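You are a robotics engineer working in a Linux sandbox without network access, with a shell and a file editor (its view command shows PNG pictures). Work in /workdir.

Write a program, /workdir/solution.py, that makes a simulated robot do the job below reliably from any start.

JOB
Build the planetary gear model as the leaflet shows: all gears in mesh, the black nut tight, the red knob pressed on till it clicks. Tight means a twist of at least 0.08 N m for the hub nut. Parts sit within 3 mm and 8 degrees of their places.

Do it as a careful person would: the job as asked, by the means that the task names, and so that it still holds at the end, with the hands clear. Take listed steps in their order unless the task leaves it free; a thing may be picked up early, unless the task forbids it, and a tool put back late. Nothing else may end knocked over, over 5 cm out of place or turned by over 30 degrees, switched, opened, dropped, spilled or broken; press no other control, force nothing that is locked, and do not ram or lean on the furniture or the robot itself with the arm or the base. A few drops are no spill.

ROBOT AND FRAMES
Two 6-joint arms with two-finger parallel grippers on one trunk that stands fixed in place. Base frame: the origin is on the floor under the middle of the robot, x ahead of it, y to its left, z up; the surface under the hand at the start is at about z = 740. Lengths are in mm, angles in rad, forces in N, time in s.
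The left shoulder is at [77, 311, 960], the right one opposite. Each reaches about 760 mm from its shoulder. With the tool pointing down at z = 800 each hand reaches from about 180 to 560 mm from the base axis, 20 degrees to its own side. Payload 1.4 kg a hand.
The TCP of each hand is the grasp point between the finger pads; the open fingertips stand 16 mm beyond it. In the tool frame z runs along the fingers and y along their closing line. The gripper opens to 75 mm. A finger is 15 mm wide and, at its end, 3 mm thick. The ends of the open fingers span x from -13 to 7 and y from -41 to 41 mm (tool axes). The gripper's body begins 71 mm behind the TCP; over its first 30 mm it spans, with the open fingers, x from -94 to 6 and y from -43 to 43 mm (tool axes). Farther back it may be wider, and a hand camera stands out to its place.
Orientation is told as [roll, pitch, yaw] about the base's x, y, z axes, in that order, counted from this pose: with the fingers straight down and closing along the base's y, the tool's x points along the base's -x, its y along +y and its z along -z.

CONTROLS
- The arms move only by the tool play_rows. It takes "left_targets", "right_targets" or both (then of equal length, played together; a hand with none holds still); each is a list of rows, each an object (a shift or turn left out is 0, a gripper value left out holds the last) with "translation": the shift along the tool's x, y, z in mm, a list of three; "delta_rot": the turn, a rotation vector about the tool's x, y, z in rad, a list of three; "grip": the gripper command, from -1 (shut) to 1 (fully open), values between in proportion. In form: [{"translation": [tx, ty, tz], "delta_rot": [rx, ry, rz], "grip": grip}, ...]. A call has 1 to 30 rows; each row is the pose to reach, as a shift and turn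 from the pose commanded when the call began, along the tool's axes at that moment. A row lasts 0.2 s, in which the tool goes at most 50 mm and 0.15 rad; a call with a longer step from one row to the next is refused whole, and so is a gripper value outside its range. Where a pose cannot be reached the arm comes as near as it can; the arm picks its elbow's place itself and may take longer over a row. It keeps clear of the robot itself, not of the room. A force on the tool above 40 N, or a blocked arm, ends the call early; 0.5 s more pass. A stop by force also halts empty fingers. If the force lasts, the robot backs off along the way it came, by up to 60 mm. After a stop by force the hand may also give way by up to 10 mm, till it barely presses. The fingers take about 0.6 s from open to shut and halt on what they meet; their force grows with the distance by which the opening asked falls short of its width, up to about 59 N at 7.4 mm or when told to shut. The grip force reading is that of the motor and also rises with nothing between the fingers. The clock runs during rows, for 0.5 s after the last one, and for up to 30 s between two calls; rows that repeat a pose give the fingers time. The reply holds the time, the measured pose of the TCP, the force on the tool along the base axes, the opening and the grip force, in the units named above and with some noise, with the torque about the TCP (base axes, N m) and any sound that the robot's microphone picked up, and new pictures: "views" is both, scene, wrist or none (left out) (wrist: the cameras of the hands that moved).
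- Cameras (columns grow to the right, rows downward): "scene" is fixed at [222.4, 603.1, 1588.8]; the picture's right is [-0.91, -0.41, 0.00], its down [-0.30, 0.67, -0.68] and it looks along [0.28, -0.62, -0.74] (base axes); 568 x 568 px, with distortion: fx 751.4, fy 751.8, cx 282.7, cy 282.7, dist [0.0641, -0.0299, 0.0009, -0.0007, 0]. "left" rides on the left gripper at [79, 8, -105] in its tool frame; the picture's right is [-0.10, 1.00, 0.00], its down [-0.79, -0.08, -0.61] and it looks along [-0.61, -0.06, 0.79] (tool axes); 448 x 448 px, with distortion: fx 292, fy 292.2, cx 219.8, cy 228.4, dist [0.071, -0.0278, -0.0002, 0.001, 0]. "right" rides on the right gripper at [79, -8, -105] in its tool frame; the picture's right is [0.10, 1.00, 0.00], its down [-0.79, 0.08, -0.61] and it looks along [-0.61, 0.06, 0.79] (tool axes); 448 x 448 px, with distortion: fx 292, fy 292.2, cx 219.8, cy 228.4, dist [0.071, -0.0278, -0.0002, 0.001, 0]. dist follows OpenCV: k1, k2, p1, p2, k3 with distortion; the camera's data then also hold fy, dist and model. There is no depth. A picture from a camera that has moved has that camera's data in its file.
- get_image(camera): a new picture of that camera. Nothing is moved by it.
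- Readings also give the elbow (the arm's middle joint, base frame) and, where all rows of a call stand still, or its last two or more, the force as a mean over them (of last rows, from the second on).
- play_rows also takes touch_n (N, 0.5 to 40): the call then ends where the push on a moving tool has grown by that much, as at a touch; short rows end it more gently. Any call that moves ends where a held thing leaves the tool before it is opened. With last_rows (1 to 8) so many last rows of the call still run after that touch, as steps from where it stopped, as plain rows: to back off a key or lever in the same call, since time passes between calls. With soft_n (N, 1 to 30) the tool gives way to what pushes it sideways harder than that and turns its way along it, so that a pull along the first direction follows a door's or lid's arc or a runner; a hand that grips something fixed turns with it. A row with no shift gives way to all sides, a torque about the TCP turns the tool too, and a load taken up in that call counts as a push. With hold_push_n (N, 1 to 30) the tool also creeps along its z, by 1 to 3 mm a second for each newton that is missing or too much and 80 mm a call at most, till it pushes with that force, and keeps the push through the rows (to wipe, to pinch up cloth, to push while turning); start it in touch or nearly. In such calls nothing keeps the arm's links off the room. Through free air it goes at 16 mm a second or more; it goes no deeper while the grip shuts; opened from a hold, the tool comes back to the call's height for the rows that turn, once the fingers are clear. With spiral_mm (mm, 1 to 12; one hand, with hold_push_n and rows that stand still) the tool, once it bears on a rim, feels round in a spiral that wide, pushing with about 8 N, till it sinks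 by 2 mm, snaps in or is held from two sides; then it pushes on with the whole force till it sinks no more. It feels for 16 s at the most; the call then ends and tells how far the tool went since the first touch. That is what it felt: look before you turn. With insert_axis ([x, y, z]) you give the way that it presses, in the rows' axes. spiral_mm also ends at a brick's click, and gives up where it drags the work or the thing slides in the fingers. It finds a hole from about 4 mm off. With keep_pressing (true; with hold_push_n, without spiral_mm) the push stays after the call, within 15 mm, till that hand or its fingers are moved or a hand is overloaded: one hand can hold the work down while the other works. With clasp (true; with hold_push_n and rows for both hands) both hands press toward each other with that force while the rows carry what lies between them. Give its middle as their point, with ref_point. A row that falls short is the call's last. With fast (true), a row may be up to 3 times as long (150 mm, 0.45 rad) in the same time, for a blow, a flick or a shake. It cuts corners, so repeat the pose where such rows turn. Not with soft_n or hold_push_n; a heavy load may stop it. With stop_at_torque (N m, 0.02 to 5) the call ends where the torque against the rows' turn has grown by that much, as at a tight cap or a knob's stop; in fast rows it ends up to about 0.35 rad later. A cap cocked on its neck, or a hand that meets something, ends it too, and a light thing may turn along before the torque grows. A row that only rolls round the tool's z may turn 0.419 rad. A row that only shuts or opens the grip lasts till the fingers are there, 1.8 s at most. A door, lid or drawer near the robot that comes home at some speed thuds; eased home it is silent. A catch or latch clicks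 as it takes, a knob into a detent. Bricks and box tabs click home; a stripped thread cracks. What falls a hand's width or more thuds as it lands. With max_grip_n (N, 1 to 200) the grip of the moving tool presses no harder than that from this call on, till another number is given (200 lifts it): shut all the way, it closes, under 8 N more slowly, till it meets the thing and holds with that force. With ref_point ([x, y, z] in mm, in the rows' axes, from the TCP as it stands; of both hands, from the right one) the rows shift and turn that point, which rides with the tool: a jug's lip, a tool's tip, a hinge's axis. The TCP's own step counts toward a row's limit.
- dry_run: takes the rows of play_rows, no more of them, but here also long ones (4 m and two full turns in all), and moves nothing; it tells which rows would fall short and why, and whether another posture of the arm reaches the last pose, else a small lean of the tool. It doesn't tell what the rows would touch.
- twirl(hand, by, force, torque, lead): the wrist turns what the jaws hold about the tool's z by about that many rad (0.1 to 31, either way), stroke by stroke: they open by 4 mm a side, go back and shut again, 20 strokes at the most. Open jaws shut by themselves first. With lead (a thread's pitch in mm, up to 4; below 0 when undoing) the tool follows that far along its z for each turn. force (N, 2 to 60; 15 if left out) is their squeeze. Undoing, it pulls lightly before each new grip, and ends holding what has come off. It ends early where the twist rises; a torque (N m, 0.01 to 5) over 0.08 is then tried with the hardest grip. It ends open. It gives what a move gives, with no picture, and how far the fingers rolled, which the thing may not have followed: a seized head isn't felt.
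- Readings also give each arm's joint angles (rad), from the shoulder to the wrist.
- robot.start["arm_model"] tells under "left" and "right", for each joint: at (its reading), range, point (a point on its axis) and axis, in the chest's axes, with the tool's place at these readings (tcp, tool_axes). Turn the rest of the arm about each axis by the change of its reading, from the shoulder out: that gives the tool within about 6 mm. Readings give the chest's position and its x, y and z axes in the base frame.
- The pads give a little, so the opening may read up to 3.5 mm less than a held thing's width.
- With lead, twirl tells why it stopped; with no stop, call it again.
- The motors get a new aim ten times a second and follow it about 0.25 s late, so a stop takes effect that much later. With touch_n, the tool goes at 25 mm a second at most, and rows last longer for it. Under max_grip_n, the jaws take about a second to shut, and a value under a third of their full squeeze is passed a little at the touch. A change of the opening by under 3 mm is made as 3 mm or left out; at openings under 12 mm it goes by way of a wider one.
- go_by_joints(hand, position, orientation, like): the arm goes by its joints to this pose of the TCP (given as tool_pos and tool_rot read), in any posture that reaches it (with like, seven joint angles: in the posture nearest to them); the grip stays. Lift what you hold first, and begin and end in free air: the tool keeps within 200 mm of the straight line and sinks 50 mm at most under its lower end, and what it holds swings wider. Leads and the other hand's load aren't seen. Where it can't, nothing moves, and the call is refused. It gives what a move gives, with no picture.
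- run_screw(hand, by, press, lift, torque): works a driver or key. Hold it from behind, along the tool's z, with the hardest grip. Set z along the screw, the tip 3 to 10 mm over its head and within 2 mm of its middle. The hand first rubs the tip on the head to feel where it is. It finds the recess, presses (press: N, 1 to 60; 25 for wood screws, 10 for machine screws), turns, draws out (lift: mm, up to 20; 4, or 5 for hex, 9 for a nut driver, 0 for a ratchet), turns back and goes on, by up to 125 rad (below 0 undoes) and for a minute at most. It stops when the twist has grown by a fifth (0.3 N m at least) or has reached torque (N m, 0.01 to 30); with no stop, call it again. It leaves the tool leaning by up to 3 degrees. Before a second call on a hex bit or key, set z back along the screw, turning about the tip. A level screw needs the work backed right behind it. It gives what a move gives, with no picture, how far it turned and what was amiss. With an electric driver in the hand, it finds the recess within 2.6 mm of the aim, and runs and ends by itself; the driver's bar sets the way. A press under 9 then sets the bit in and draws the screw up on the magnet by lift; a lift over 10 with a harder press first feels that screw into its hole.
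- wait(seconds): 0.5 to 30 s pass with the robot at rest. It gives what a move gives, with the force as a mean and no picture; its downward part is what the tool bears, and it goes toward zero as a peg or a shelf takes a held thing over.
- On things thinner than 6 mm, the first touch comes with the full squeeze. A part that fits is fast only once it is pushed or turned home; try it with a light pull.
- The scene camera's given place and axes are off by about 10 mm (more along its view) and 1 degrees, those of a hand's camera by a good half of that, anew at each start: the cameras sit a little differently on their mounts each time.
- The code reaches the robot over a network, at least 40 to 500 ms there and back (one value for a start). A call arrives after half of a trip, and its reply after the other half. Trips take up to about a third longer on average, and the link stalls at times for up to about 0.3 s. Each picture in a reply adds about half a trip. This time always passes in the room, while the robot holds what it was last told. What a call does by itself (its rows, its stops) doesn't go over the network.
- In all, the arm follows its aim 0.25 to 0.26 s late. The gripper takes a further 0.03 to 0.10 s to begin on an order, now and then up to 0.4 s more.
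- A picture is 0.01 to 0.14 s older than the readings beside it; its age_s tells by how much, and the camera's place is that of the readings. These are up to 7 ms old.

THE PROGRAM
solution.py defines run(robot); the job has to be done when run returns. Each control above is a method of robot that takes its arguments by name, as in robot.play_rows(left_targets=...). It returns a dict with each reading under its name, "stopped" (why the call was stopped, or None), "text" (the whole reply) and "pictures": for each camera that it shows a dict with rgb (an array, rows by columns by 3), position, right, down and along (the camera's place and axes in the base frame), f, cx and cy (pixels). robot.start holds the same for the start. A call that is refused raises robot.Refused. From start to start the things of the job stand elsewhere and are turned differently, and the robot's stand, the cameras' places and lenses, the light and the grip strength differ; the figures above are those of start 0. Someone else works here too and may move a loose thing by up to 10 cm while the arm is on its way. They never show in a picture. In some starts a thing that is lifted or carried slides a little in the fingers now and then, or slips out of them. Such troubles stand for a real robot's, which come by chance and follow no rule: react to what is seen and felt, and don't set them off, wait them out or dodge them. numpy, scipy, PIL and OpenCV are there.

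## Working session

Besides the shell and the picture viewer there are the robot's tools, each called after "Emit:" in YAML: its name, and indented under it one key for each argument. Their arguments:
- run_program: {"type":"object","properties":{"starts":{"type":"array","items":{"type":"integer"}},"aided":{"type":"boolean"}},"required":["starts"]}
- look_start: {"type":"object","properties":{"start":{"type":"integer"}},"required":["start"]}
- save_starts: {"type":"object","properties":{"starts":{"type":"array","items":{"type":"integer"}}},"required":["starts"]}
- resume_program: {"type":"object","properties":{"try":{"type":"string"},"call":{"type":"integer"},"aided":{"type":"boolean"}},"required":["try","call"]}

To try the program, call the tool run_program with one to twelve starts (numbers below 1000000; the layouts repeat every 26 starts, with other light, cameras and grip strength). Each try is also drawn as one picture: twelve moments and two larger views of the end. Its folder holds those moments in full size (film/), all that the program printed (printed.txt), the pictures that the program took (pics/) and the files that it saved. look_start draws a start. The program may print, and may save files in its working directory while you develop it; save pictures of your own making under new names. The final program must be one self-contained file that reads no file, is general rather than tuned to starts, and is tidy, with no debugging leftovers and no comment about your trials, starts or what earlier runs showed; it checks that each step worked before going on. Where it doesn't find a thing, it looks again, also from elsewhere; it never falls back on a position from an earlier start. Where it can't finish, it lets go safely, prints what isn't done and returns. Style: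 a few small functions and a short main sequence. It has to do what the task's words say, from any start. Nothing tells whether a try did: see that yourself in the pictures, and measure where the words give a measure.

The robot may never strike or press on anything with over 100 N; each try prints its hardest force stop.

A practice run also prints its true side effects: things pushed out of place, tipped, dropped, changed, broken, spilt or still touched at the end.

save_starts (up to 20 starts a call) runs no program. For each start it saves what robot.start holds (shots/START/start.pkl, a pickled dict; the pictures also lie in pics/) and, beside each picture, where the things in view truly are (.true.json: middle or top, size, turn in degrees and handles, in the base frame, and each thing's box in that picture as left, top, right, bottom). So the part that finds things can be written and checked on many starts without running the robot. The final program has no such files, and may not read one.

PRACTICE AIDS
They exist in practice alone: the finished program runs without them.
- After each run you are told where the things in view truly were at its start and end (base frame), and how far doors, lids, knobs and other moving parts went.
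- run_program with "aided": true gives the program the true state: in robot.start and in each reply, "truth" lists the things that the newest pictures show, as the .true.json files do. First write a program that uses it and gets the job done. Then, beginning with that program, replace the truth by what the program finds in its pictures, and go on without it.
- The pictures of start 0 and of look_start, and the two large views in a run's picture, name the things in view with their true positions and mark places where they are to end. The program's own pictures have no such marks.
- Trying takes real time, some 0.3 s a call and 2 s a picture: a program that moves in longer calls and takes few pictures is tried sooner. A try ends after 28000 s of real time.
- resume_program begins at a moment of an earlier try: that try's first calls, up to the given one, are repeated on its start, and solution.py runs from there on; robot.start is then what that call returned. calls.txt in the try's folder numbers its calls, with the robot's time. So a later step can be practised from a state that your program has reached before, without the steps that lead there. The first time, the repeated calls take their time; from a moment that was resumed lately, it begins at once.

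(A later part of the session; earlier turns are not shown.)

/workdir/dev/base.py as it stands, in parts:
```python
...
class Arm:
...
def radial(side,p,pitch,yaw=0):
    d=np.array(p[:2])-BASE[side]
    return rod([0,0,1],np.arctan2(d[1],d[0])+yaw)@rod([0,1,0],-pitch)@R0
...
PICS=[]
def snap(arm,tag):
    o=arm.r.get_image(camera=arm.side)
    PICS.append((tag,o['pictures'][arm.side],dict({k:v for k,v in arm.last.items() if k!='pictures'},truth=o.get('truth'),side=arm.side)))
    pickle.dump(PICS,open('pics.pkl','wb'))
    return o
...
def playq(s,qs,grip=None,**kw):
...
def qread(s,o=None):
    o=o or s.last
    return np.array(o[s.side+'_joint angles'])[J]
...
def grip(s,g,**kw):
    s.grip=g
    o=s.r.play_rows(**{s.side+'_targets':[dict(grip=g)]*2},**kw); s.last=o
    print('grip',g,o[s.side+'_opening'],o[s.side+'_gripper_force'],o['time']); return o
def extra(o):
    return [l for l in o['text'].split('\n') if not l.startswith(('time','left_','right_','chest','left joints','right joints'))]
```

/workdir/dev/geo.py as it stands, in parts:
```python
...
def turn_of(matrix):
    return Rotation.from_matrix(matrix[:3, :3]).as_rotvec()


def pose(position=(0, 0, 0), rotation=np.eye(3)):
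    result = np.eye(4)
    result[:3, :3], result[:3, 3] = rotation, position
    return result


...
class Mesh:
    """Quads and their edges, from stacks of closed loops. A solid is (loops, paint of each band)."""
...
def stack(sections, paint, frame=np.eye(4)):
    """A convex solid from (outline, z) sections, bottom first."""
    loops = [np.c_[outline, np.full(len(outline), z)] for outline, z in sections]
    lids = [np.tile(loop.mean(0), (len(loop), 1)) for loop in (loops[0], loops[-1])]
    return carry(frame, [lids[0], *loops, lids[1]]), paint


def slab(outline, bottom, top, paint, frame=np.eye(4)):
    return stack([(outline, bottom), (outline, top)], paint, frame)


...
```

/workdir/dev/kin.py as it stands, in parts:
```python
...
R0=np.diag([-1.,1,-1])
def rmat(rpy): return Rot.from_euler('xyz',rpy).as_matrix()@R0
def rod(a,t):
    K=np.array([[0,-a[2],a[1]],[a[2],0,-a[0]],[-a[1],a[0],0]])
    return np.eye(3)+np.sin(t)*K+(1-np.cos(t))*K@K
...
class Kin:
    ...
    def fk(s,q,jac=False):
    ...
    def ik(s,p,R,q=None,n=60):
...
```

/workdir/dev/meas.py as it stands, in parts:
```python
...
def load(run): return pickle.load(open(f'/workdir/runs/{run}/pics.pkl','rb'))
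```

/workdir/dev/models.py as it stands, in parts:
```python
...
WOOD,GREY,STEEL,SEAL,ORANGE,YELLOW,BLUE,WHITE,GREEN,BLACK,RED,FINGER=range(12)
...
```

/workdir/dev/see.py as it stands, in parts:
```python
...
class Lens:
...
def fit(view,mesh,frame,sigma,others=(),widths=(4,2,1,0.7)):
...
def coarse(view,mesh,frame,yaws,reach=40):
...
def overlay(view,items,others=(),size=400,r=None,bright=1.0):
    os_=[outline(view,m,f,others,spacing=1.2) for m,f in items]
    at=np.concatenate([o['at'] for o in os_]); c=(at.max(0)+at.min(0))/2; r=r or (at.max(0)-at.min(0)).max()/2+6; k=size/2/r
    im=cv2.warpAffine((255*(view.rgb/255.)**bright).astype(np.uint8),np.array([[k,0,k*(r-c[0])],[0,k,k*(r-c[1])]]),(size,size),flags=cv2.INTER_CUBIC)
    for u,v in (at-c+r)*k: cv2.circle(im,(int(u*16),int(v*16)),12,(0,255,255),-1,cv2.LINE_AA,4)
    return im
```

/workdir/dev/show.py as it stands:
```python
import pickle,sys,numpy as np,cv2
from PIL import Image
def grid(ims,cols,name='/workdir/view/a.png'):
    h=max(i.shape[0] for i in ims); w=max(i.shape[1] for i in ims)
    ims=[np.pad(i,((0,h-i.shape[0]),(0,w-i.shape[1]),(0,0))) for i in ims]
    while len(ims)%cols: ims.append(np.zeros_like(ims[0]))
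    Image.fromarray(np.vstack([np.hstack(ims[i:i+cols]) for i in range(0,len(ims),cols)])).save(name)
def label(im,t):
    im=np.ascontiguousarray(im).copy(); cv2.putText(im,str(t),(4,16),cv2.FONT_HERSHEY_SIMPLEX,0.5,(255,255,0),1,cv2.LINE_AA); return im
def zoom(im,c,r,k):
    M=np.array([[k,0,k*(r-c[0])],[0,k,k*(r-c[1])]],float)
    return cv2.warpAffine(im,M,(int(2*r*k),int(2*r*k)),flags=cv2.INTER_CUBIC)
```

View /workdir/view/a.png

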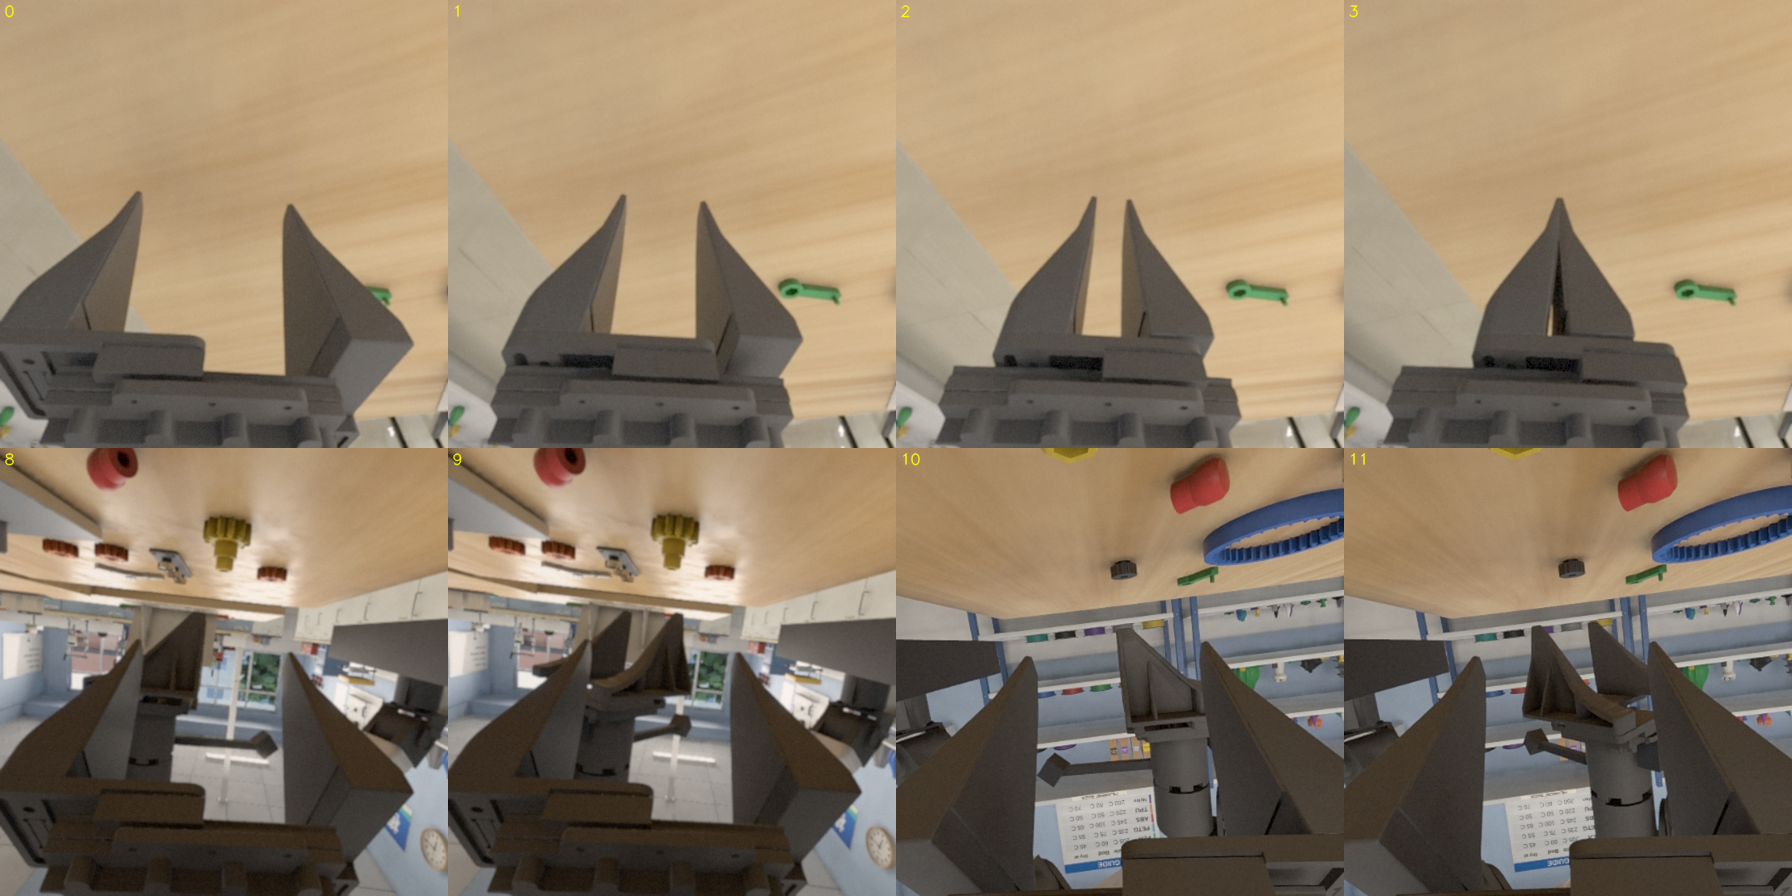

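```bash
cd /workdir/dev; cat > mf.py <<'E'
from meas import *
from kin import rmat
import see, glob
see.GAMMA=2.2
ZS=[16,13,8,0,-12,-28,-50,-71]
P={'tip':16.0,'gap':0.0}
for i,(b,t) in enumerate(zip([-5,-8,-12,-17,-25,-38,-58,-80],[2.5,3,3.7,6,11,18,26,28])):
    P[f'b{i}']=b; P[f't{i}']=t; P[f'f{i}']=6.0
P['f0']=4.5
def fingers(opening,P):
    s=[]
    for sg in(1,-1):
        sec=[]
        for i,z in list(enumerate(ZS))[::-1]:
            lo,hi=sorted([sg*(opening/2+P['gap']),sg*(opening/2+P['gap']+P[f't{i}'])])
            sec.append((np.array([[P[f'b{i}'],lo],[P[f'f{i}'],lo],[P[f'f{i}'],hi],[P[f'b{i}'],hi]]),z if i else P['tip']))
        s.append(stack(sec,FINGER))
    s.append(slab(np.array([[-90,-48],[6,-48],[6,48],[-90,48]]),-90,-60,WOOD))
    return Mesh(*s)
def tool(o,side): return pose(o[side+'_tool_pos'],rmat(o[side+'_tool_rot']))
def lin(v):
    v.image=(255*(v.rgb/255.)**1.0).astype(np.float32); return v
groups=[]
for r in ['010_start12','010_start22','010_start24']:
    A=load(r)
    for k in(0,4):
        g=[]
        for i in range(k,k+4):
            v=lin(Lens(A[i][1])); o=A[i][2]; v.opening=o[o['side']+'_opening']; v.pose=inv(tool(o,o['side']))@v.pose; g.append(v)
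        for v in g: v.pose=g[0].pose
        groups.append(dict(views=g,frame=np.eye(4),sig=[4,4,4,.01,.01,.01],name=r+o['side']))
if __name__=='__main__':
    print(np.round(groups[0]['views'][0].pose,3),np.round(groups[1]['views'][0].pose,3))
    ims=[]
    for g in groups:
        v=g['views'][0]; m=fingers(v.opening,P)
        f=coarse(v,m,np.eye(4),[0]); f,s=fit(v,m,f,[6,6,6,.01,.01,.01],widths=(6,4,3,2)); print(np.round(f[:3,3],1),s)
        ims.append(overlay(v,[(m,f)],size=600,bright=0.6))
    grid(ims,3)
E
python mf.py
```

```text
[[ 9.60000e-02 -7.86000e-01 -6.10000e-01  8.08810e+01]
 [ 9.95000e-01  7.70000e-02  5.80000e-02 -6.33500e+00]
 [ 2.00000e-03 -6.13000e-01  7.90000e-01 -1.05281e+02]
 [ 0.00000e+00  0.00000e+00  0.00000e+00  1.00000e+00]] [[-9.90000e-02 -7.87000e-01 -6.09000e-01  7.83750e+01]
 [ 9.95000e-01 -7.70000e-02 -6.20000e-02  7.04200e+00]
 [ 2.00000e-03 -6.12000e-01  7.91000e-01 -1.02649e+02]
 [ 0.00000e+00  0.00000e+00  0.00000e+00  1.00000e+00]]
[-16.2  -1.  -10.4] 0.3639615305136259
[ 1.3 -2.2 -5.1] 0.41857297222084405
[ 2.5  2.2 -5.1] 0.4964976757404768
[-1.   1.7 -3. ] 0.533601455987761
[ 0.7  4.4 -1.9] 0.5907931319039594
[-8.6 -9.5 -8.1] 0.4848916576749206
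```

View /workdir/view/a.png

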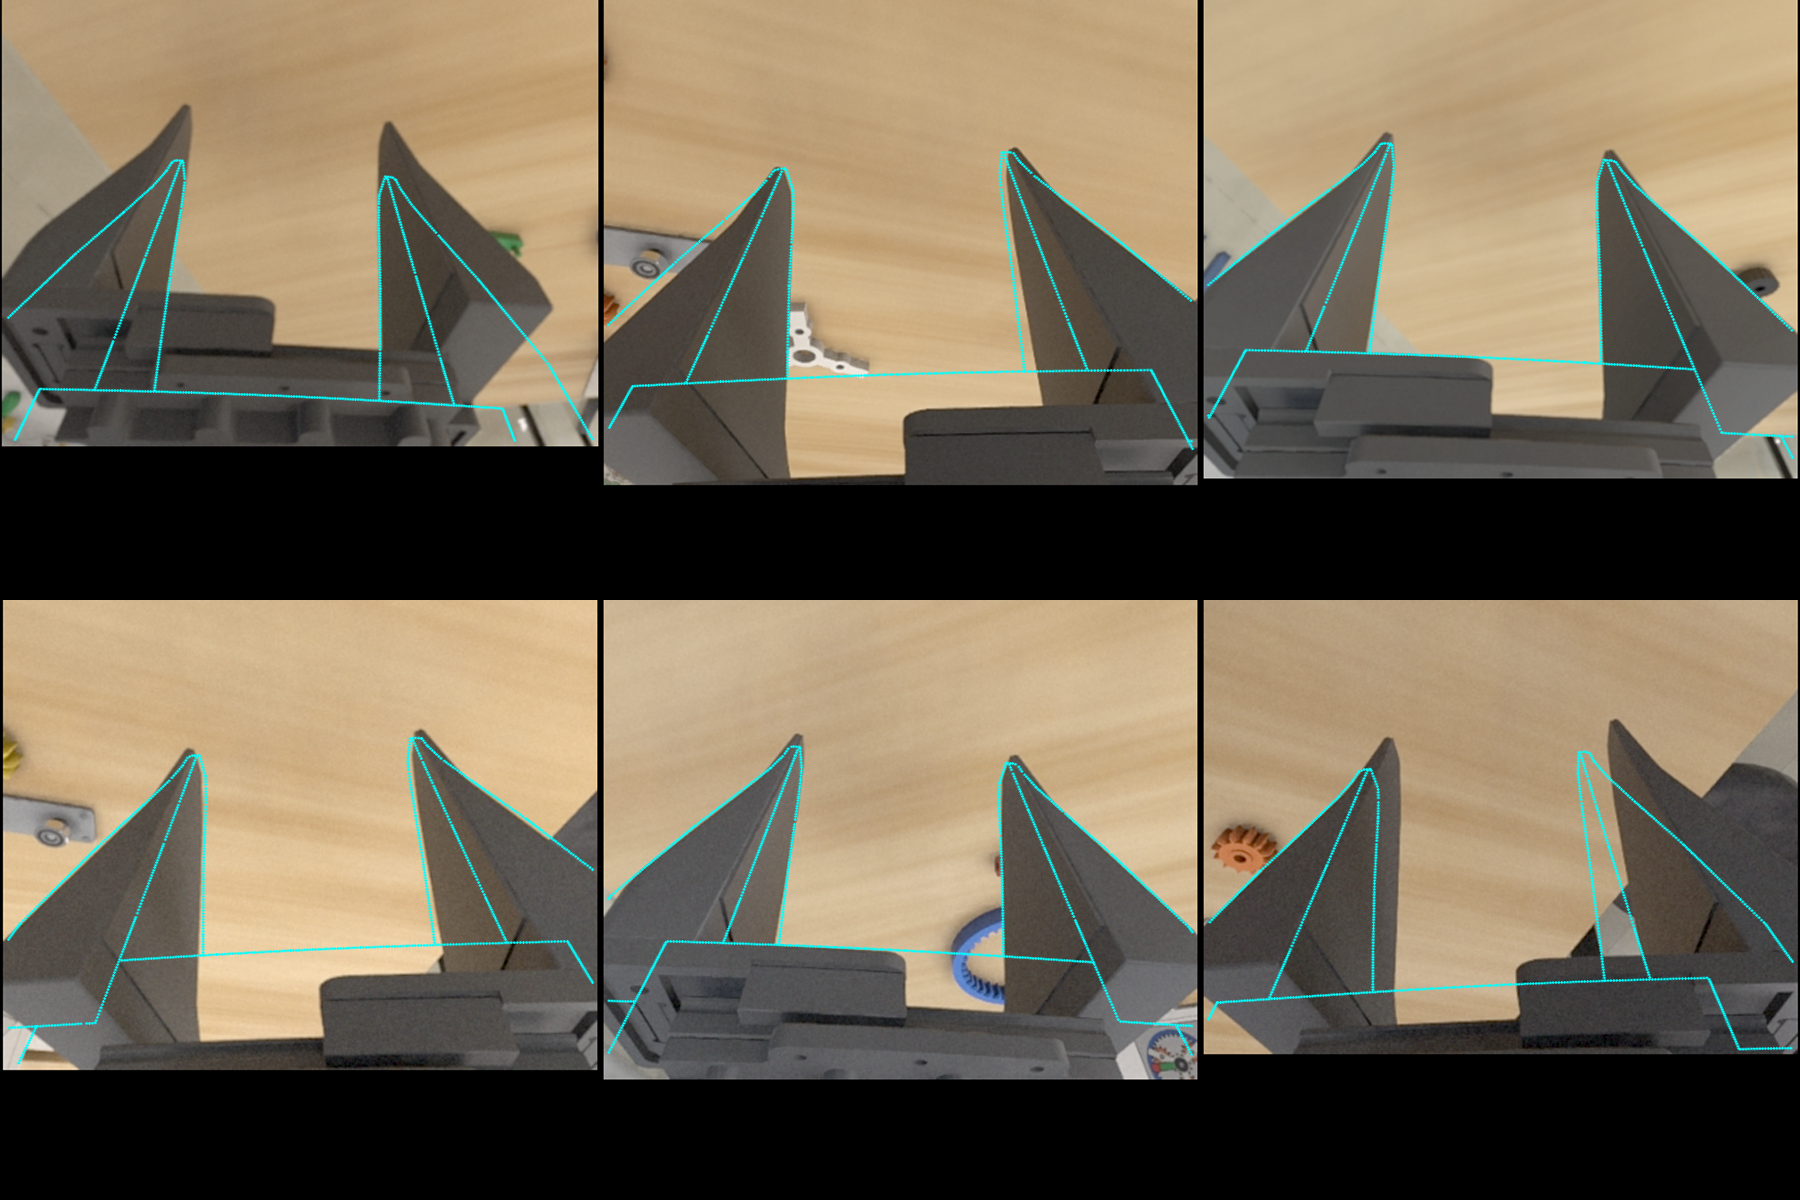

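```bash
cd /workdir/dev; cat > mf2.py <<'E'
from meas import *
from kin import rmat
import glob
from scipy import ndimage as ni
def tool(o,side): return pose(o[side+'_tool_pos'],rmat(o[side+'_tool_rot']))
def tips(v):
    g=cv2.GaussianBlur(((v.rgb/255.)**2.2).mean(2).astype(np.float32),(0,0),0.7)
    dark=g<0.45*np.median(g[100:200])+0.5*np.median(g[400:])
    lab,n=ni.label(dark); m=lab==np.bincount(lab[380:].ravel())[1:].argmax()+1
    out=[]
    for a,b in((90,224),(224,360)):
        ys,xs=np.nonzero(m[150:,a:b]); y=ys.min(); out.append([xs[ys<=y+1].mean()+a,y+150])
    return np.array(out)
def ray(v,px):
    K=np.array([[v.focal[0],0,v.centre[0]],[0,v.focal[1],v.centre[1]],[0,0,1]])
    return np.c_[cv2.undistortPoints(px.reshape(-1,1,2).astype(float),K,np.array(v.dist,float)).reshape(-1,2),np.ones(len(px))]
if __name__=='__main__':
  res={'left':[],'right':[]}
  for f in sorted(glob.glob('../shots/*/start.pkl')):
    s=pickle.load(open(f,'rb'))
    for side in res:
        v=Lens(s['pictures'][side]); v.pose=inv(tool(s,side))@v.pose
        px=tips(v); r=ray(v,px); d=r@v.pose[:3,:3].T
        # both tips at the same tool z, 77.5 apart
        d=d/d[:,2:]; k=77.5/abs(d[0,1]-d[1,1]); p=v.pose[:3,3]+d*k
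        c=r/(r@v.pose[:3,:3].T)[:,2:]*k
        res[side].append(np.r_[v.pose[:3,3],p.mean(0),p[0,0]-p[1,0],c.mean(0),np.degrees(turn_of(v.pose))])
  np.set_printoptions(precision=1,suppress=True,linewidth=200)
  for side in res:
    r=np.array(res[side]); ok=np.abs(r[:,6])<3; print(side,ok.sum(),len(ok)); print(r[ok][:8]); print('med',np.median(r[ok],0)); print('sd',1.48*np.median(np.abs(r[ok]-np.median(r[ok],0)),0))
E
python mf2.py
```

```text
left 14 37
[[  78.4    6.7 -102.6   10.4   -0.8    5.2   -0.    -0.7  -12.   127.1  -28.4  -31.5   91.8]
 [  78.7    6.9 -102.9   10.6    1.7   15.7   -0.7    1.7  -18.5  135.6  -28.4  -31.4   91.8]
 [  78.7    6.5 -103.    10.7   -0.3   12.7    0.3   -0.3  -16.9  133.3  -28.5  -31.3   91.7]
 [  78.4    6.8 -102.8    6.3    0.6   14.3   -0.     0.7  -14.6  136.9  -28.5  -31.4   91.7]
 [  78.8    6.6 -102.7   10.1   -0.1   15.     0.1   -0.1  -17.6  135.3  -28.5  -31.4   91.7]
 [  78.4    6.7 -102.9    9.3    2.3    8.4    1.4    2.4  -13.4  130.4  -28.4  -31.4   91.8]
 [  78.8    6.7 -102.9   11.6   -1.7   16.3   -0.    -1.5  -19.9  135.6  -28.5  -31.6   91.6]
 [  78.5    6.3 -102.9 -211.    -1.   421.6    0.9   19.6  -90.7  591.9  -28.4  -31.1   91.8]]
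med [  78.6    6.6 -102.8    9.1   -0.2   14.7   -0.     0.3  -17.2  135.6  -28.5  -31.4   91.8]
sd [0.2 0.1 0.1 4.  2.5 4.4 0.7 2.6 4.8 7.1 0.1 0.1 0.1]
right 26 37
[[  80.8   -6.3 -105.1   12.8    0.3   17.4    0.5    0.1  -20.6  138.7  -30.4  -27.6   81.2]
 [  80.8   -6.3 -104.9   12.8   -1.    11.    -0.9   -1.4  -16.7  133.4  -30.5  -27.6   81.1]
 [  80.9   -6.7 -104.8   13.7    2.4   13.2    0.2    2.5  -19.1  134.7  -30.7  -27.9   81. ]
 [  80.9   -6.3 -104.8    2.6   -1.4   22.     0.1   -2.4  -15.5  148.3  -30.5  -27.8   81.1]
 [  80.7   -6.3 -105.1   18.4    0.5    4.6    0.3    1.   -17.5  125.1  -30.5  -27.8   81.2]
 [  80.7   -6.3 -105.1    8.7    2.5    8.5   -0.6    1.9  -12.2  134.2  -30.5  -27.8   81.1]
 [  80.9   -6.4 -104.8    2.6    5.1   13.3   -0.5    3.9   -9.8  141.8  -30.6  -27.7   81.1]
 [  80.7   -6.2 -104.8   10.1    2.2   21.1    0.6    1.5  -20.8  143.   -30.6  -27.7   81. ]]
med [  80.8   -6.4 -104.9    6.6    0.6   13.3   -0.     0.5  -14.8  139.1  -30.6  -27.7   81.1]
sd [0.2 0.1 0.2 5.7 3.  9.4 0.8 4.5 6.3 7.8 0.1 0.1 0.1]
```

```bash
cd /workdir/dev; cat > exp6.py <<'E'
def rpy(R): return list(Rot.from_matrix(R@R0.T).as_euler('xyz'))
def gbj(a,q):
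    p,R=a.k.fk(q)
    try:
        o=a.r.go_by_joints(hand=a.side,position=list(p),orientation=rpy(R),like=list(np.insert(q,2,0)))
    except a.r.Refused as e:
        print('refused',e); return None
    a.p,a.R,a.last=p,R,o
    print('gbj',a.side,o['time'],np.round((qread(a)-q)*1000),o[a.side+'_ft_force'],o['stopped'],extra(o)[:2] if len(PICS)<3 else '')
    return o
def run(robot):
    rng=np.random.default_rng(1)
    arms=Arm(robot,'right'),Arm(robot,'left')
    B=np.array([t['centre'] for t in robot.start['truth'] if t['name']=='gear base'][0])-[0,0,10]
    for a,s in zip(arms,(-1,1)):
        gbj(a,a.k.ik([200,s*450,950],radial(a.side,[200,s*450],0))[0])
    for a,s in zip(arms,(-1,1)):
        n=0
        for _ in range(3000):
            R=radial(a.side,B,rng.uniform(-0.4,0.7),rng.uniform(-1.5,1.5))
            R=R@rod([1,0,0],rng.uniform(-.2,.2))
            look=R@np.array([-0.3,rng.uniform(-.1,.1),0.95]); cam=B-look*rng.uniform(200,300)
            p=cam-R@[79,0,-105]
            if p[2]<850 or cam[2]<880 or p[0]>650 or p[0]<220: continue
            q,e=a.k.ik(p,R,None)
            if e>0.1 or q[2]<0.5 or (np.abs(q-a.k.rng.T)<0.12).any(): continue
            if gbj(a,q) is None: continue
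            o=snap(a,'base'); PICS[-1][2]['cmd']=q
            b=[t['centre'] for t in o['truth'] if t['name']=='gear base']
            if b: B=np.array(b[0])-[0,0,10]
            if n%6==0:
                for sg in (1,-1):
                    playq(a,[q+sg*0.06,q+sg*0.06,q+sg*0.03,q,q],fast=True); o=snap(a,'base'); PICS[-1][2]['cmd']=q
                    print('  back',sg,np.round((qread(a)-q)*1000),a.last[a.side+'_ft_force'],a.last[a.side+'_torque'])
            n+=1
            if n>=18: break
        gbj(a,a.k.ik([200,s*450,950],radial(a.side,[200,s*450],0))[0])
        for g in (1,-0.7):
            grip(a,g); snap(a,'finger')
        grip(a,1)
E
cat kin.py base.py exp6.py > ../solution.py; python - <<'E'
import json,glob
for s in range(26):
    T={}
    for f in glob.glob(f'/workdir/shots/{s}/pics/*.true.json'):
        for t in json.load(open(f))['things']: T[t['name'],tuple(t['centre'])]=t
    print(s,[k[1][:2] for k in T if k[0]=='gear base'],len(T),end=' | ')
E
```

```text
0 [(521.0, -78.0)] 13 | 1 [(354.0, -185.0)] 13 | 2 [(355.0, -198.0)] 13 | 3 [(327.0, 45.0)] 13 | 4 [(562.0, -8.0)] 13 | 5 [(388.0, -272.0)] 13 | 6 [(635.0, 28.0)] 13 | 7 [(629.0, 42.0)] 13 | 8 [(529.0, -158.0)] 13 | 9 [(607.0, -52.0)] 13 | 10 [(386.0, -43.0)] 13 | 11 [(591.0, -135.0)] 13 | 12 [(587.0, 63.0)] 13 | 13 [(527.0, -44.0)] 13 | 14 [(602.0, -103.0)] 13 | 15 [(330.0, 13.0)] 13 | 16 [(551.0, -186.0)] 13 | 17 [(356.0, -206.0)] 13 | 18 [(455.0, -80.0)] 13 | 19 [(539.0, -188.0)] 12 | 20 [(428.0, -72.0)] 13 | 21 [(317.0, -180.0)] 13 | 22 [(401.0, 51.0)] 13 | 23 [(525.0, -2.0)] 13 | 24 [(569.0, -79.0)] 13 | 25 [(581.0, -114.0)] 13 | 
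```

Emit:
run_program:
  starts: [0,1,12,22]
  aided: true

```text
start 0: the program ran to its end; ended at 85 s after 110 calls; force stops 0; side effects: none; picture: runs/011_start0/film.png
truly, at the start (base frame, mm): gear base middle [521.0, -78.0, 772.0], turned 89.0 degrees; ball bearing middle [460.0, 162.0, 755.0], turned -90.0 degrees; planet gear middle [659.0, -18.0, 748.0], turned -6.0 degrees; ball bearing middle [460.0, 110.0, 755.0], turned -90.0 degrees; planet gear middle [393.0, 223.0, 748.0], turned -34.0 degrees; ball bearing middle [460.0, 58.0, 755.0], turned -90.0 degrees; planet gear middle [543.0, 252.0, 748.0], turned 46.0 degrees; sun gear middle [646.0, 237.0, 758.0], turned 27.0 degrees; ring gear middle [529.0, -305.0, 747.0], turned -88.0 degrees; three-armed keeper middle [571.0, 97.0, 744.0], turned 71.0 degrees; crank arm middle [283.0, -109.0, 750.0], turned 23.0 degrees; hub nut middle [353.0, -162.0, 747.0], turned 11.0 degrees; crank knob middle [333.0, -370.0, 749.0], turned -165.0 degrees
truly, at the end (base frame, mm): gear base middle [521.0, -78.0, 772.0], turned 89.0 degrees; ball bearing middle [460.0, 162.0, 755.0], turned -90.0 degrees; planet gear middle [659.0, -18.0, 748.0], turned -6.0 degrees; ball bearing middle [460.0, 110.0, 755.0], turned -90.0 degrees; planet gear middle [393.0, 223.0, 748.0], turned -34.0 degrees; ball bearing middle [460.0, 58.0, 755.0], turned -90.0 degrees; planet gear middle [543.0, 252.0, 748.0], turned 46.0 degrees; sun gear middle [646.0, 237.0, 758.0], turned 27.0 degrees; ring gear middle [529.0, -305.0, 747.0], turned -88.0 degrees; three-armed keeper middle [571.0, 97.0, 744.0], turned 71.0 degrees; crank arm middle [283.0, -109.0, 750.0], turned 23.0 degrees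; hub nut middle [353.0, -162.0, 747.0], turned 11.0 degrees; crank knob middle [333.0, -370.0, 749.0], turned -165.0 degrees
e 
  back 1 [  7.  48. -10.  26.  17.  20.] [1.1, 1.4, -2.2] [-0.08, -0.03, -0.11]
  back -1 [  1. -27.   6. -27. -16. -10.] [-1.3, -1.0, 1.7] [0.08, -0.05, 0.06]
gbj right 31.8 [  2.   9.   8.  -9. -20.  84.] [-6.5, -4.0, -3.3] None 
gbj right 33.1 [ -4.  46. -24.  64.  47.  66.] [10.3, 2.9, -1.0] None 
gbj right 34.7 [ -3.  38.  11. -19. -36. -86.] [2.1, -0.3, -2.7] None 
gbj right 35.9 [  8.  41. -17.  56.  23.  82.] [8.7, 4.6, -0.7] None 
gbj right 37.1 [  7. -24.  27. -58. -25. -68.] [-11.4, -6.3, -3.6] None 
gbj right 38.9 [  8.  16. -16.   6.  31.  56.] [3.5, -2.5, 1.8] None 
grip 1 75.0 0.0 39.8
grip -0.7 11.7 0.1 41.5
grip 1 75.0 0.1 43.5
gbj left 45.4 [ 14. -20.  18.  17. -30. -28.] [-7.8, 7.2, -2.1] None 
  back 1 [-1. 36. 21. 17. 14. 10.] [-0.9, -0.1, -2.9] [0.07, 0.01, 0.07]
  back -1 [ -1. -32.  -7. -18. -16. -14.] [0.7, 1.1, 2.4] [-0.07, -0.04, -0.11]
gbj left 50.4 [  2. -32.  36. -34.  34.  82.] [-10.6, 9.6, -1.6] None 
gbj left 51.5 [-19.  38. -15. -32.  60.  71.] [11.3, -2.5, 1.0] None 
gbj left 52.8 [  2.  47. -18.  70. -35. -49.] [8.5, -6.3, -1.9] None 
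gbj left 54.4 [  6. -27.  32. -45. -48. -85.] [-6.2, 8.0, -1.3] None 
gbj left 55.7 [ -6.  49. -26.  89.  32.  82.] [6.6, -6.6, -1.9] None 
gbj left 57.0 [ -8.  22. -19.  20.  68.  81.] [7.2, -3.2, 0.4] None 
  back 1 [ 2. 31. 20. 17. 12. 10.] [0.8, -0.7, -3.7] [0.1, 0.09, 0.1]
  back -1 [ -3. -21. -26.  -8. -14. -16.] [-0.3, 0.3, 2.1] [-0.09, -0.11, -0.09]
gbj left 61.7 [ 11. -27.  21. -43. -69. -43.] [-6.8, 4.1, -1.4] None 
gbj left 62.8 [ -7. -19. -11.  49.  58.  44.] [1.0, 1.3, 3.5] None 
gbj left 64.2 [  0. -30.  18. -62. -29. -81.] [-8.5, 8.5, -2.7] None 
gbj left 65.7 [  4. -27.  -7.  21.  31.  86.] [0.4, -0.1, 2.2] None 
gbj left 67.0 [ -7.   9. -22.  38. -25. -55.] [5.8, -3.7, 2.7] None 
gbj left 68.5 [  2. -26.  30. -44.  32.  60.] [-10.3, 6.4, -3.0] None 
  back 1 [-2. 44. -7. 26. 21. 13.] [0.9, -0.1, -3.4] [0.13, 0.07, 0.08]
  back -1 [  3.   2.  16. -16. -12.  -8.] [5.8, -3.4, 1.5] [-0.04, 0.0, -0.09]
gbj left 73.3 [  6.  54. -22.  58. -32. -84.] [11.3, -9.3, -0.6] None 
gbj left 74.6 [ -0.  25. -19.  36. -33. -81.] [6.2, -6.5, 1.5] None 
gbj left 75.8 [ -2.  11. -18.  31.  19.  79.] [5.2, -4.5, 1.7] None 
gbj left 77.2 [ -2. -25.  13. -56. -29. -84.] [-7.8, 9.0, -3.1] None 
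gbj left 78.8 [ -1. -26. -12.  22.  38.  82.] [-2.8, 1.3, 2.1] None 
gbj left 80.7 [  5.  13. -14. -10. -12. -40.] [2.6, 3.5, 1.6] None 
grip 1 75.0 0.1 81.6
grip -0.7 11.7 0.0 83.6
grip 1 75.0 0.0 85.1

start 1: the program ran to its end; ended at 117 s after 110 calls; force stops 0; side effects: none; picture: runs/011_start1/film.png
truly, at the start (base frame, mm): gear base middle [354.0, -185.0, 772.0], turned -160.0 degrees; ball bearing middle [460.0, 112.0, 755.0], turned -90.0 degrees; planet gear middle [630.0, -82.0, 748.0], turned 90.0 degrees; ball bearing middle [460.0, 60.0, 755.0], turned -90.0 degrees; planet gear middle [559.0, 204.0, 748.0], turned -173.0 degrees; ball bearing middle [460.0, 8.0, 755.0], turned -90.0 degrees; planet gear middle [369.0, 7.0, 748.0], turned -162.0 degrees; sun gear middle [363.0, 162.0, 758.0], turned 169.0 degrees; ring gear middle [587.0, -298.0, 747.0], turned 30.0 degrees; three-armed keeper middle [601.0, 50.0, 744.0], turned 107.0 degrees; crank arm middle [712.0, -482.0, 750.0], turned 15.0 degrees; hub nut middle [625.0, -170.0, 747.0], turned 130.0 degrees; crank knob middle [528.0, -121.0, 749.0], turned 139.0 degrees
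truly, at the end (base frame, mm): gear base middle [354.0, -185.0, 772.0], turned -160.0 degrees; ball bearing middle [460.0, 112.0, 755.0], turned -90.0 degrees; planet gear middle [630.0, -82.0, 748.0], turned 90.0 degrees; ball bearing middle [460.0, 60.0, 755.0], turned -90.0 degrees; planet gear middle [559.0, 204.0, 748.0], turned -173.0 degrees; ball bearing middle [460.0, 8.0, 755.0], turned -90.0 degrees; planet gear middle [369.0, 7.0, 748.0], turned -162.0 degrees; sun gear middle [363.0, 162.0, 758.0], turned 169.0 degrees; ring gear middle [587.0, -298.0, 747.0], turned 30.0 degrees; three-armed keeper middle [601.0, 50.0, 744.0], turned 107.0 degrees; crank arm middle [712.0, -482.0, 750.0], turned 15.0 degrees; hub nut middle [625.0, -170.0, 747.0], turned 130.0 degrees; crank knob middle [528.0, -121.0, 749.0], turned 139.0 degrees
-2.7] None 
  back 1 [11. 22. 23. 16. 21. 20.] [0.1, 1.3, -2.4] [-0.11, 0.05, -0.03]
  back -1 [ -6. -19. -13. -14. -12. -11.] [0.1, -1.8, 1.9] [0.11, -0.06, 0.06]
gbj right 43.7 [  1.  17. -21.  47. -54. -42.] [3.7, 3.7, 1.7] None 
gbj right 45.4 [  5.  26. -14.  56.  17. -14.] [3.9, 2.8, 0.1] None 
gbj right 47.2 [  3. -28.  23. -66.  36. -22.] [-6.6, -1.5, -1.4] None 
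gbj right 49.0 [ -1.  10. -20.  53. -30.  82.] [3.1, 2.2, 2.3] None 
gbj right 50.9 [  1. -13.  23. -37.  44.  55.] [-6.9, -1.6, -0.8] None 
gbj right 53.1 [  5.  18. -17. -10.  -9. -26.] [3.0, -3.6, 0.5] None 
grip 1 75.0 0.1 54.3
grip -0.7 10.8 0.1 56.9
grip 1 74.8 0.0 59.0
gbj left 61.3 [ 13. -24.  29.  19.   1. -17.] [-6.5, 7.9, -0.6] None 
  back 1 [ 3. 35. 13. 22. 12. 15.] [-0.3, -1.2, -3.0] [0.1, 0.02, 0.11]
  back -1 [ -3. -27.  -3. -18. -14. -17.] [-1.2, 1.8, 1.5] [-0.08, -0.07, -0.06]
gbj left 67.9 [  2. -27.  43. -49.  35.  68.] [-9.4, 9.9, -2.0] None 
gbj left 69.7 [-10.  37. -23.  44. -25. -36.] [8.5, -9.0, 1.2] None 
gbj left 71.6 [ 10. -24.  11. -22. -58. -83.] [-5.9, 12.3, -2.3] None 
gbj left 73.5 [-3. 37. -5. 24. 40. 87.] [7.4, -11.3, -0.3] None 
gbj left 75.7 [ -1.  27. -18.  26. -38. -86.] [4.9, -8.5, 0.6] None 
gbj left 77.8 [  1. -21.  25. -37.  36.  84.] [-6.2, 10.9, -2.7] None 
  back 1 [ 5. 28. 22.  6. 17. 19.] [0.7, -2.2, -1.5] [0.09, 0.03, 0.09]
  back -1 [ -6. -15. -27.  -6. -17. -19.] [-0.7, 1.6, 1.4] [-0.07, -0.04, -0.13]
gbj left 84.3 [ -4.  42.  -4.  41. -12.  25.] [5.4, -9.7, -0.5] None 
gbj left 86.0 [-15.  15. -12. -40.  60.  72.] [6.1, -3.0, 1.2] None 
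gbj left 87.8 [ -2.  47. -15.  78. -46. -63.] [5.1, -7.3, -2.0] None 
gbj left 90.1 [  3. -26.  23. -40. -50. -87.] [-1.8, 9.9, -1.6] None 
gbj left 92.0 [  5. -29.  27. -42.  13.  32.] [-2.7, 12.8, -2.5] None 
gbj left 94.2 [  4.  30. -19.  59.  23.  48.] [2.5, -7.8, -0.5] None 
  back 1 [23. 30. 30. 18. 15. 19.] [1.6, -2.3, -0.1] [-0.04, 0.03, -0.06]
  back -1 [30. -2. 32. 11. 18. 10.] [0.2, 0.4, 2.0] [-0.06, 0.0, -0.13]
gbj left 100.0 [ -8.  15. -25.  20.  66.  88.] [3.2, -3.8, 0.3] None 
gbj left 101.7 [  9. -30.  15. -45. -73. -48.] [-4.3, 5.8, -0.6] None 
gbj left 103.9 [ -1. -25.  30. -48.  39.  48.] [-8.2, 8.2, -2.0] None 
gbj left 106.2 [ -9.  29. -14.  55. -20. -33.] [4.8, -5.3, -0.9] None 
gbj left 108.2 [ -2. -32.  33. -68. -35. -91.] [-5.0, 8.4, -2.6] None 
gbj left 110.9 [  7.  18. -16. -10.  21.  31.] [3.4, 2.1, 1.2] None 
grip 1 75.0 0.1 112.2
grip -0.7 11.1 0.0 114.3
grip 1 75.0 0.1 116.9

start 12: the program ran to its end; ended at 82 s after 110 calls; force stops 0; side effects: none; picture: runs/011_start12/film.png
truly, at the start (base frame, mm): gear base middle [587.0, 63.0, 772.0], turned 6.0 degrees; ball bearing middle [460.0, 312.0, 755.0], turned -90.0 degrees; planet gear middle [597.0, 216.0, 748.0], turned -171.0 degrees; ball bearing middle [460.0, 260.0, 755.0], turned -90.0 degrees; planet gear middle [323.0, 230.0, 748.0], turned -169.0 degrees; ball bearing middle [460.0, 208.0, 755.0], turned -93.0 degrees; planet gear middle [528.0, 204.0, 748.0], turned -19.0 degrees; sun gear middle [381.0, 81.0, 758.0], turned 138.0 degrees; ring gear middle [549.0, -124.0, 747.0], turned -98.0 degrees; three-armed keeper middle [549.0, 372.0, 744.0], turned 102.0 degrees; crank arm middle [525.0, -288.0, 750.0], turned 63.0 degrees;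 hub nut middle [410.0, -174.0, 747.0], turned -3.0 degrees; crank knob middle [442.0, -10.0, 749.0], turned -137.0 degrees
truly, at the end (base frame, mm): gear base middle [587.0, 63.0, 772.0], turned 6.0 degrees; ball bearing middle [460.0, 312.0, 755.0], turned -90.0 degrees; planet gear middle [597.0, 216.0, 748.0], turned -171.0 degrees; ball bearing middle [460.0, 260.0, 755.0], turned -90.0 degrees; planet gear middle [528.0, 204.0, 748.0], turned -19.0 degrees; ring gear middle [549.0, -124.0, 747.0], turned -98.0 degrees; three-armed keeper middle [549.0, 372.0, 744.0], turned 102.0 degrees; crank arm middle [525.0, -288.0, 750.0], turned 63.0 degrees; hub nut middle [410.0, -174.0, 747.0], turned -3.0 degrees
ck 1 [  3.  55. -19.  35.  15.  20.] [0.1, 1.4, -4.1] [-0.07, 0.01, -0.1]
  back -1 [  3. -33.   2. -22. -16.  -9.] [0.2, 0.3, 3.1] [0.05, -0.02, 0.09]
gbj right 30.6 [-14. -33.  28. -25.  60.  83.] [-11.5, -7.6, -2.2] None 
gbj right 31.8 [ 17. -15. -28.  46. -53. -78.] [0.2, 1.3, 1.9] None 
gbj right 33.1 [ -6.  27. -14. -33. -20. -34.] [9.3, 6.9, 4.0] None 
gbj right 34.2 [ -1.  42. -14.  48. -37. -49.] [7.8, 6.5, -0.4] None 
gbj right 35.4 [ -0. -38.  18. -53. -34.  21.] [-7.3, -8.6, 0.1] None 
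gbj right 37.3 [  5.  18. -17.  -8.  29.  31.] [4.1, -1.9, 1.3] None 
grip 1 75.0 0.0 38.3
grip -0.7 11.4 0.1 39.8
grip 1 74.8 0.1 41.6
gbj left 43.2 [ 17. -21.  24. -13. -27. -25.] [-11.4, 4.3, -3.6] None 
  back 1 [ 1. 47. -4. 25. 14. 11.] [-0.2, -0.1, -3.3] [0.02, 0.03, 0.07]
  back -1 [ -1.  -4. -48.   9. -17. -15.] [-4.0, 2.4, 1.0] [-0.05, -0.08, -0.09]
gbj left 48.0 [ -7. -23.  27. -18.  19.  86.] [-11.6, 6.3, -1.9] None 
gbj left 49.7 [ -2.  21. -20.  44. -36. -77.] [4.3, -3.1, 0.9] None 
gbj left 51.2 [ -1. -30.  32. -44.  42.  86.] [-13.1, 4.2, -3.2] None 
gbj left 52.8 [  6.  27. -15.  50.  13. -49.] [6.3, -2.7, -0.2] None 
gbj left 53.8 [  1. -34.  16. -56. -30.  44.] [-8.3, 1.5, -0.1] None 
gbj left 55.1 [ -4. -20.  26. -37.  11.  41.] [-11.2, 4.8, -1.8] None 
  back 1 [ 2. 36. 23.  2. 11. 16.] [4.2, -2.9, -2.4] [0.05, 0.09, 0.08]
  back -1 [ -4. -15. -40.  -0. -15. -20.] [0.0, 0.6, 3.0] [-0.08, -0.08, -0.11]
gbj left 59.8 [ -5.  27. -11.  16. -28. -86.] [8.7, -4.5, 0.6] None 
gbj left 60.9 [  4.  49. -18.  48. -18. -38.] [11.8, -5.3, -1.1] None 
gbj left 62.1 [  9.  12. -26. -25.  21.  77.] [6.4, -3.2, 1.9] None 
gbj left 63.3 [  0.  45. -16.  71. -43. -47.] [7.7, -5.0, -2.9] None 
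gbj left 64.6 [-13. -28.  20. -61.  72.  82.] [-9.3, 3.7, -2.5] None 
gbj left 66.4 [  0. -28.  18. -26. -40. -82.] [-8.8, 5.5, -0.9] None 
  back 1 [  0.  38. -17.  19.  14.  16.] [9.5, -7.8, 0.3] [0.1, -0.01, 0.08]
  back -1 [ -3. -32.  30. -33. -19. -17.] [1.9, -0.4, 1.8] [-0.06, -0.01, -0.09]
gbj left 71.3 [ -0.  28. -11.  33.  30.  84.] [9.2, -4.0, -0.3] None 
gbj left 72.4 [ 10. -28.  20. -44. -45. -73.] [-9.1, 3.9, -1.6] None 
gbj left 73.8 [  1.  20. -18.  47.  33.  27.] [6.7, -2.2, 0.2] None 
gbj left 75.2 [  5. -20.  18. -48. -47. -79.] [-9.2, 7.8, -2.4] None 
gbj left 76.4 [-10. -20.  13.  35.  43.  81.] [-10.4, 5.6, -0.7] None 
gbj left 78.1 [  5.  16. -12.  -8.  22.  28.] [4.3, 1.9, 1.7] None 
grip 1 75.0 0.1 79.0
grip -0.7 10.8 0.0 80.5
grip 1 74.8 0.0 82.0

start 22: the program ran to its end; ended at 99 s after 110 calls; force stops 0; side effects: none; picture: runs/011_start22/film.png
truly, at the start (base frame, mm): gear base middle [401.0, 51.0, 772.0], turned 97.0 degrees; ball bearing middle [460.0, 262.0, 755.0], turned -90.0 degrees; planet gear middle [662.0, 160.0, 748.0], turned 63.0 degrees; ball bearing middle [460.0, 210.0, 755.0], turned -90.0 degrees; planet gear middle [600.0, 35.0, 748.0], turned -167.0 degrees; ball bearing middle [460.0, 158.0, 755.0], turned -90.0 degrees; planet gear middle [668.0, 21.0, 748.0], turned -107.0 degrees; sun gear middle [402.0, 224.0, 758.0], turned -128.0 degrees; ring gear middle [633.0, -110.0, 747.0], turned -164.0 degrees; three-armed keeper middle [605.0, 279.0, 744.0], turned 98.0 degrees; crank arm middle [541.0, 40.0, 750.0], turned 90.0 degrees; hub nut middle [555.0, -270.0, 747.0], turned -101.0 degrees; crank knob middle [514.0, -126.0, 749.0], turned -163.0 degrees
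truly, at the end (base frame, mm): gear base middle [401.0, 51.0, 772.0], turned 97.0 degrees; ball bearing middle [460.0, 262.0, 755.0], turned -90.0 degrees; planet gear middle [662.0, 160.0, 748.0], turned 63.0 degrees; ball bearing middle [460.0, 210.0, 755.0], turned -90.0 degrees; planet gear middle [600.0, 35.0, 748.0], turned -167.0 degrees; ball bearing middle [460.0, 158.0, 755.0], turned -90.0 degrees; planet gear middle [668.0, 21.0, 748.0], turned -107.0 degrees; sun gear middle [402.0, 224.0, 758.0], turned -128.0 degrees; ring gear middle [633.0, -110.0, 747.0], turned -164.0 degrees; three-armed keeper middle [605.0, 279.0, 744.0], turned 98.0 degrees; crank arm middle [541.0, 40.0, 750.0], turned 90.0 degrees; hub nut middle [555.0, -270.0, 747.0], turned -101.0 degrees; crank knob middle [514.0, -126.0, 749.0], turned -163.0 degrees
-1.6] None 
  back 1 [ 5. 34. 29.  7. 18. 20.] [-0.2, 1.3, -3.1] [-0.08, -0.03, -0.05]
  back -1 [  1.  -4. -41.   2. -12. -19.] [-1.1, -1.1, 1.4] [0.07, -0.05, 0.09]
gbj right 37.5 [  2.  23. -19.  52. -15.  77.] [3.5, 3.5, 0.6] None 
gbj right 39.0 [ -1. -16.  17. -31. -44. -86.] [-4.1, -7.6, -0.9] None 
gbj right 40.2 [ -3.  29.  16. -42.  13. -63.] [1.0, -1.1, -2.0] None 
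gbj right 42.2 [  6. -29.  25. -28.  24.  83.] [-8.4, -8.8, -2.2] None 
gbj right 44.0 [ -5.  29. -18.  46. -27. -85.] [4.7, 5.4, 0.4] None 
gbj right 46.3 [  3.  16. -14. -15.  22.  24.] [3.6, -2.8, 1.5] None 
grip 1 74.9 0.0 47.3
grip -0.7 11.5 0.1 49.1
grip 1 74.5 0.0 50.8
gbj left 52.6 [  5. -19.  24.   5.   7.  47.] [-6.2, 4.3, -0.8] None 
  back 1 [ 9. 21. 24. 12. 16. 18.] [-0.1, -1.2, -2.6] [0.16, 0.02, 0.06]
  back -1 [ -7. -25.  -6. -16. -16. -14.] [-0.6, 0.3, 1.9] [-0.12, -0.07, -0.09]
gbj left 58.0 [  4. -19.  16. -20. -23. -85.] [-7.2, 4.6, -0.8] None 
gbj left 59.3 [  1.   7. -29.  -1.  36.  15.] [4.0, -1.7, 2.9] None 
gbj left 60.8 [  2.  37. -15.  61. -53. -81.] [5.7, -3.9, -1.1] None 
gbj left 62.5 [  5.  26.  18. -26.  33.  84.] [-0.2, -1.3, -2.5] None 
gbj left 64.0 [ -6.  21. -14.  53. -21. -80.] [5.0, -2.0, 0.3] None 
gbj left 65.6 [  1. -23.  22. -54. -34. -25.] [-6.6, 7.1, -2.3] None 
  back 1 [ 1. 31. 15. 17. 16. 10.] [0.4, -1.0, -3.0] [0.12, -0.01, 0.09]
  back -1 [ -4. -21. -18.  -7. -17. -16.] [0.2, 0.6, 1.9] [-0.14, 0.03, -0.08]
gbj left 71.0 [ -4.  23. -16.  47.  47.  83.] [6.1, -4.0, 0.6] None 
gbj left 72.2 [  3.  26. -21.  24. -51. -21.] [3.9, -5.2, 2.3] None 
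gbj left 74.2 [  8. -26.  25. -28. -15. -77.] [-7.4, 5.0, -2.7] None 
gbj left 76.2 [ -5. -19. -18.  23.  21.  83.] [1.1, -1.0, 1.7] None 
gbj left 78.1 [ -7.  21. -16.  39. -31. -83.] [4.9, -4.2, 0.2] None 
gbj left 79.9 [ -7. -19.  20. -29.  13.  83.] [-2.5, 5.8, -1.8] None 
  back 1 [ 7. 14. 30.  8. 18. 16.] [-1.6, -0.5, -3.0] [0.1, 0.0, 0.04]
  back -1 [ -5. -16. -19. -11. -18. -17.] [0.1, 0.9, 1.7] [-0.12, 0.04, -0.09]
gbj left 85.8 [  2. -24.  21. -20.  13. -73.] [-7.2, 5.3, -1.0] None 
gbj left 87.4 [  4. -27.  21. -25.  27.  86.] [-8.8, 5.4, -2.2] None 
gbj left 88.9 [ 11.  16. -21.  32. -64. -87.] [2.4, -5.7, 0.9] None 
gbj left 90.5 [ -4.  26.  21. -10.  53.  85.] [-0.6, 0.1, -2.8] None 
gbj left 92.0 [  2. -12.  26. -22.  20. -88.] [-7.2, 4.5, -1.1] None 
gbj left 94.0 [  1.  13. -16.  -8.  -5.  44.] [3.4, 3.5, 0.8] None 
grip 1 74.9 0.1 95.1
grip -0.7 10.8 0.1 96.8
grip 1 74.5 0.0 98.6
```

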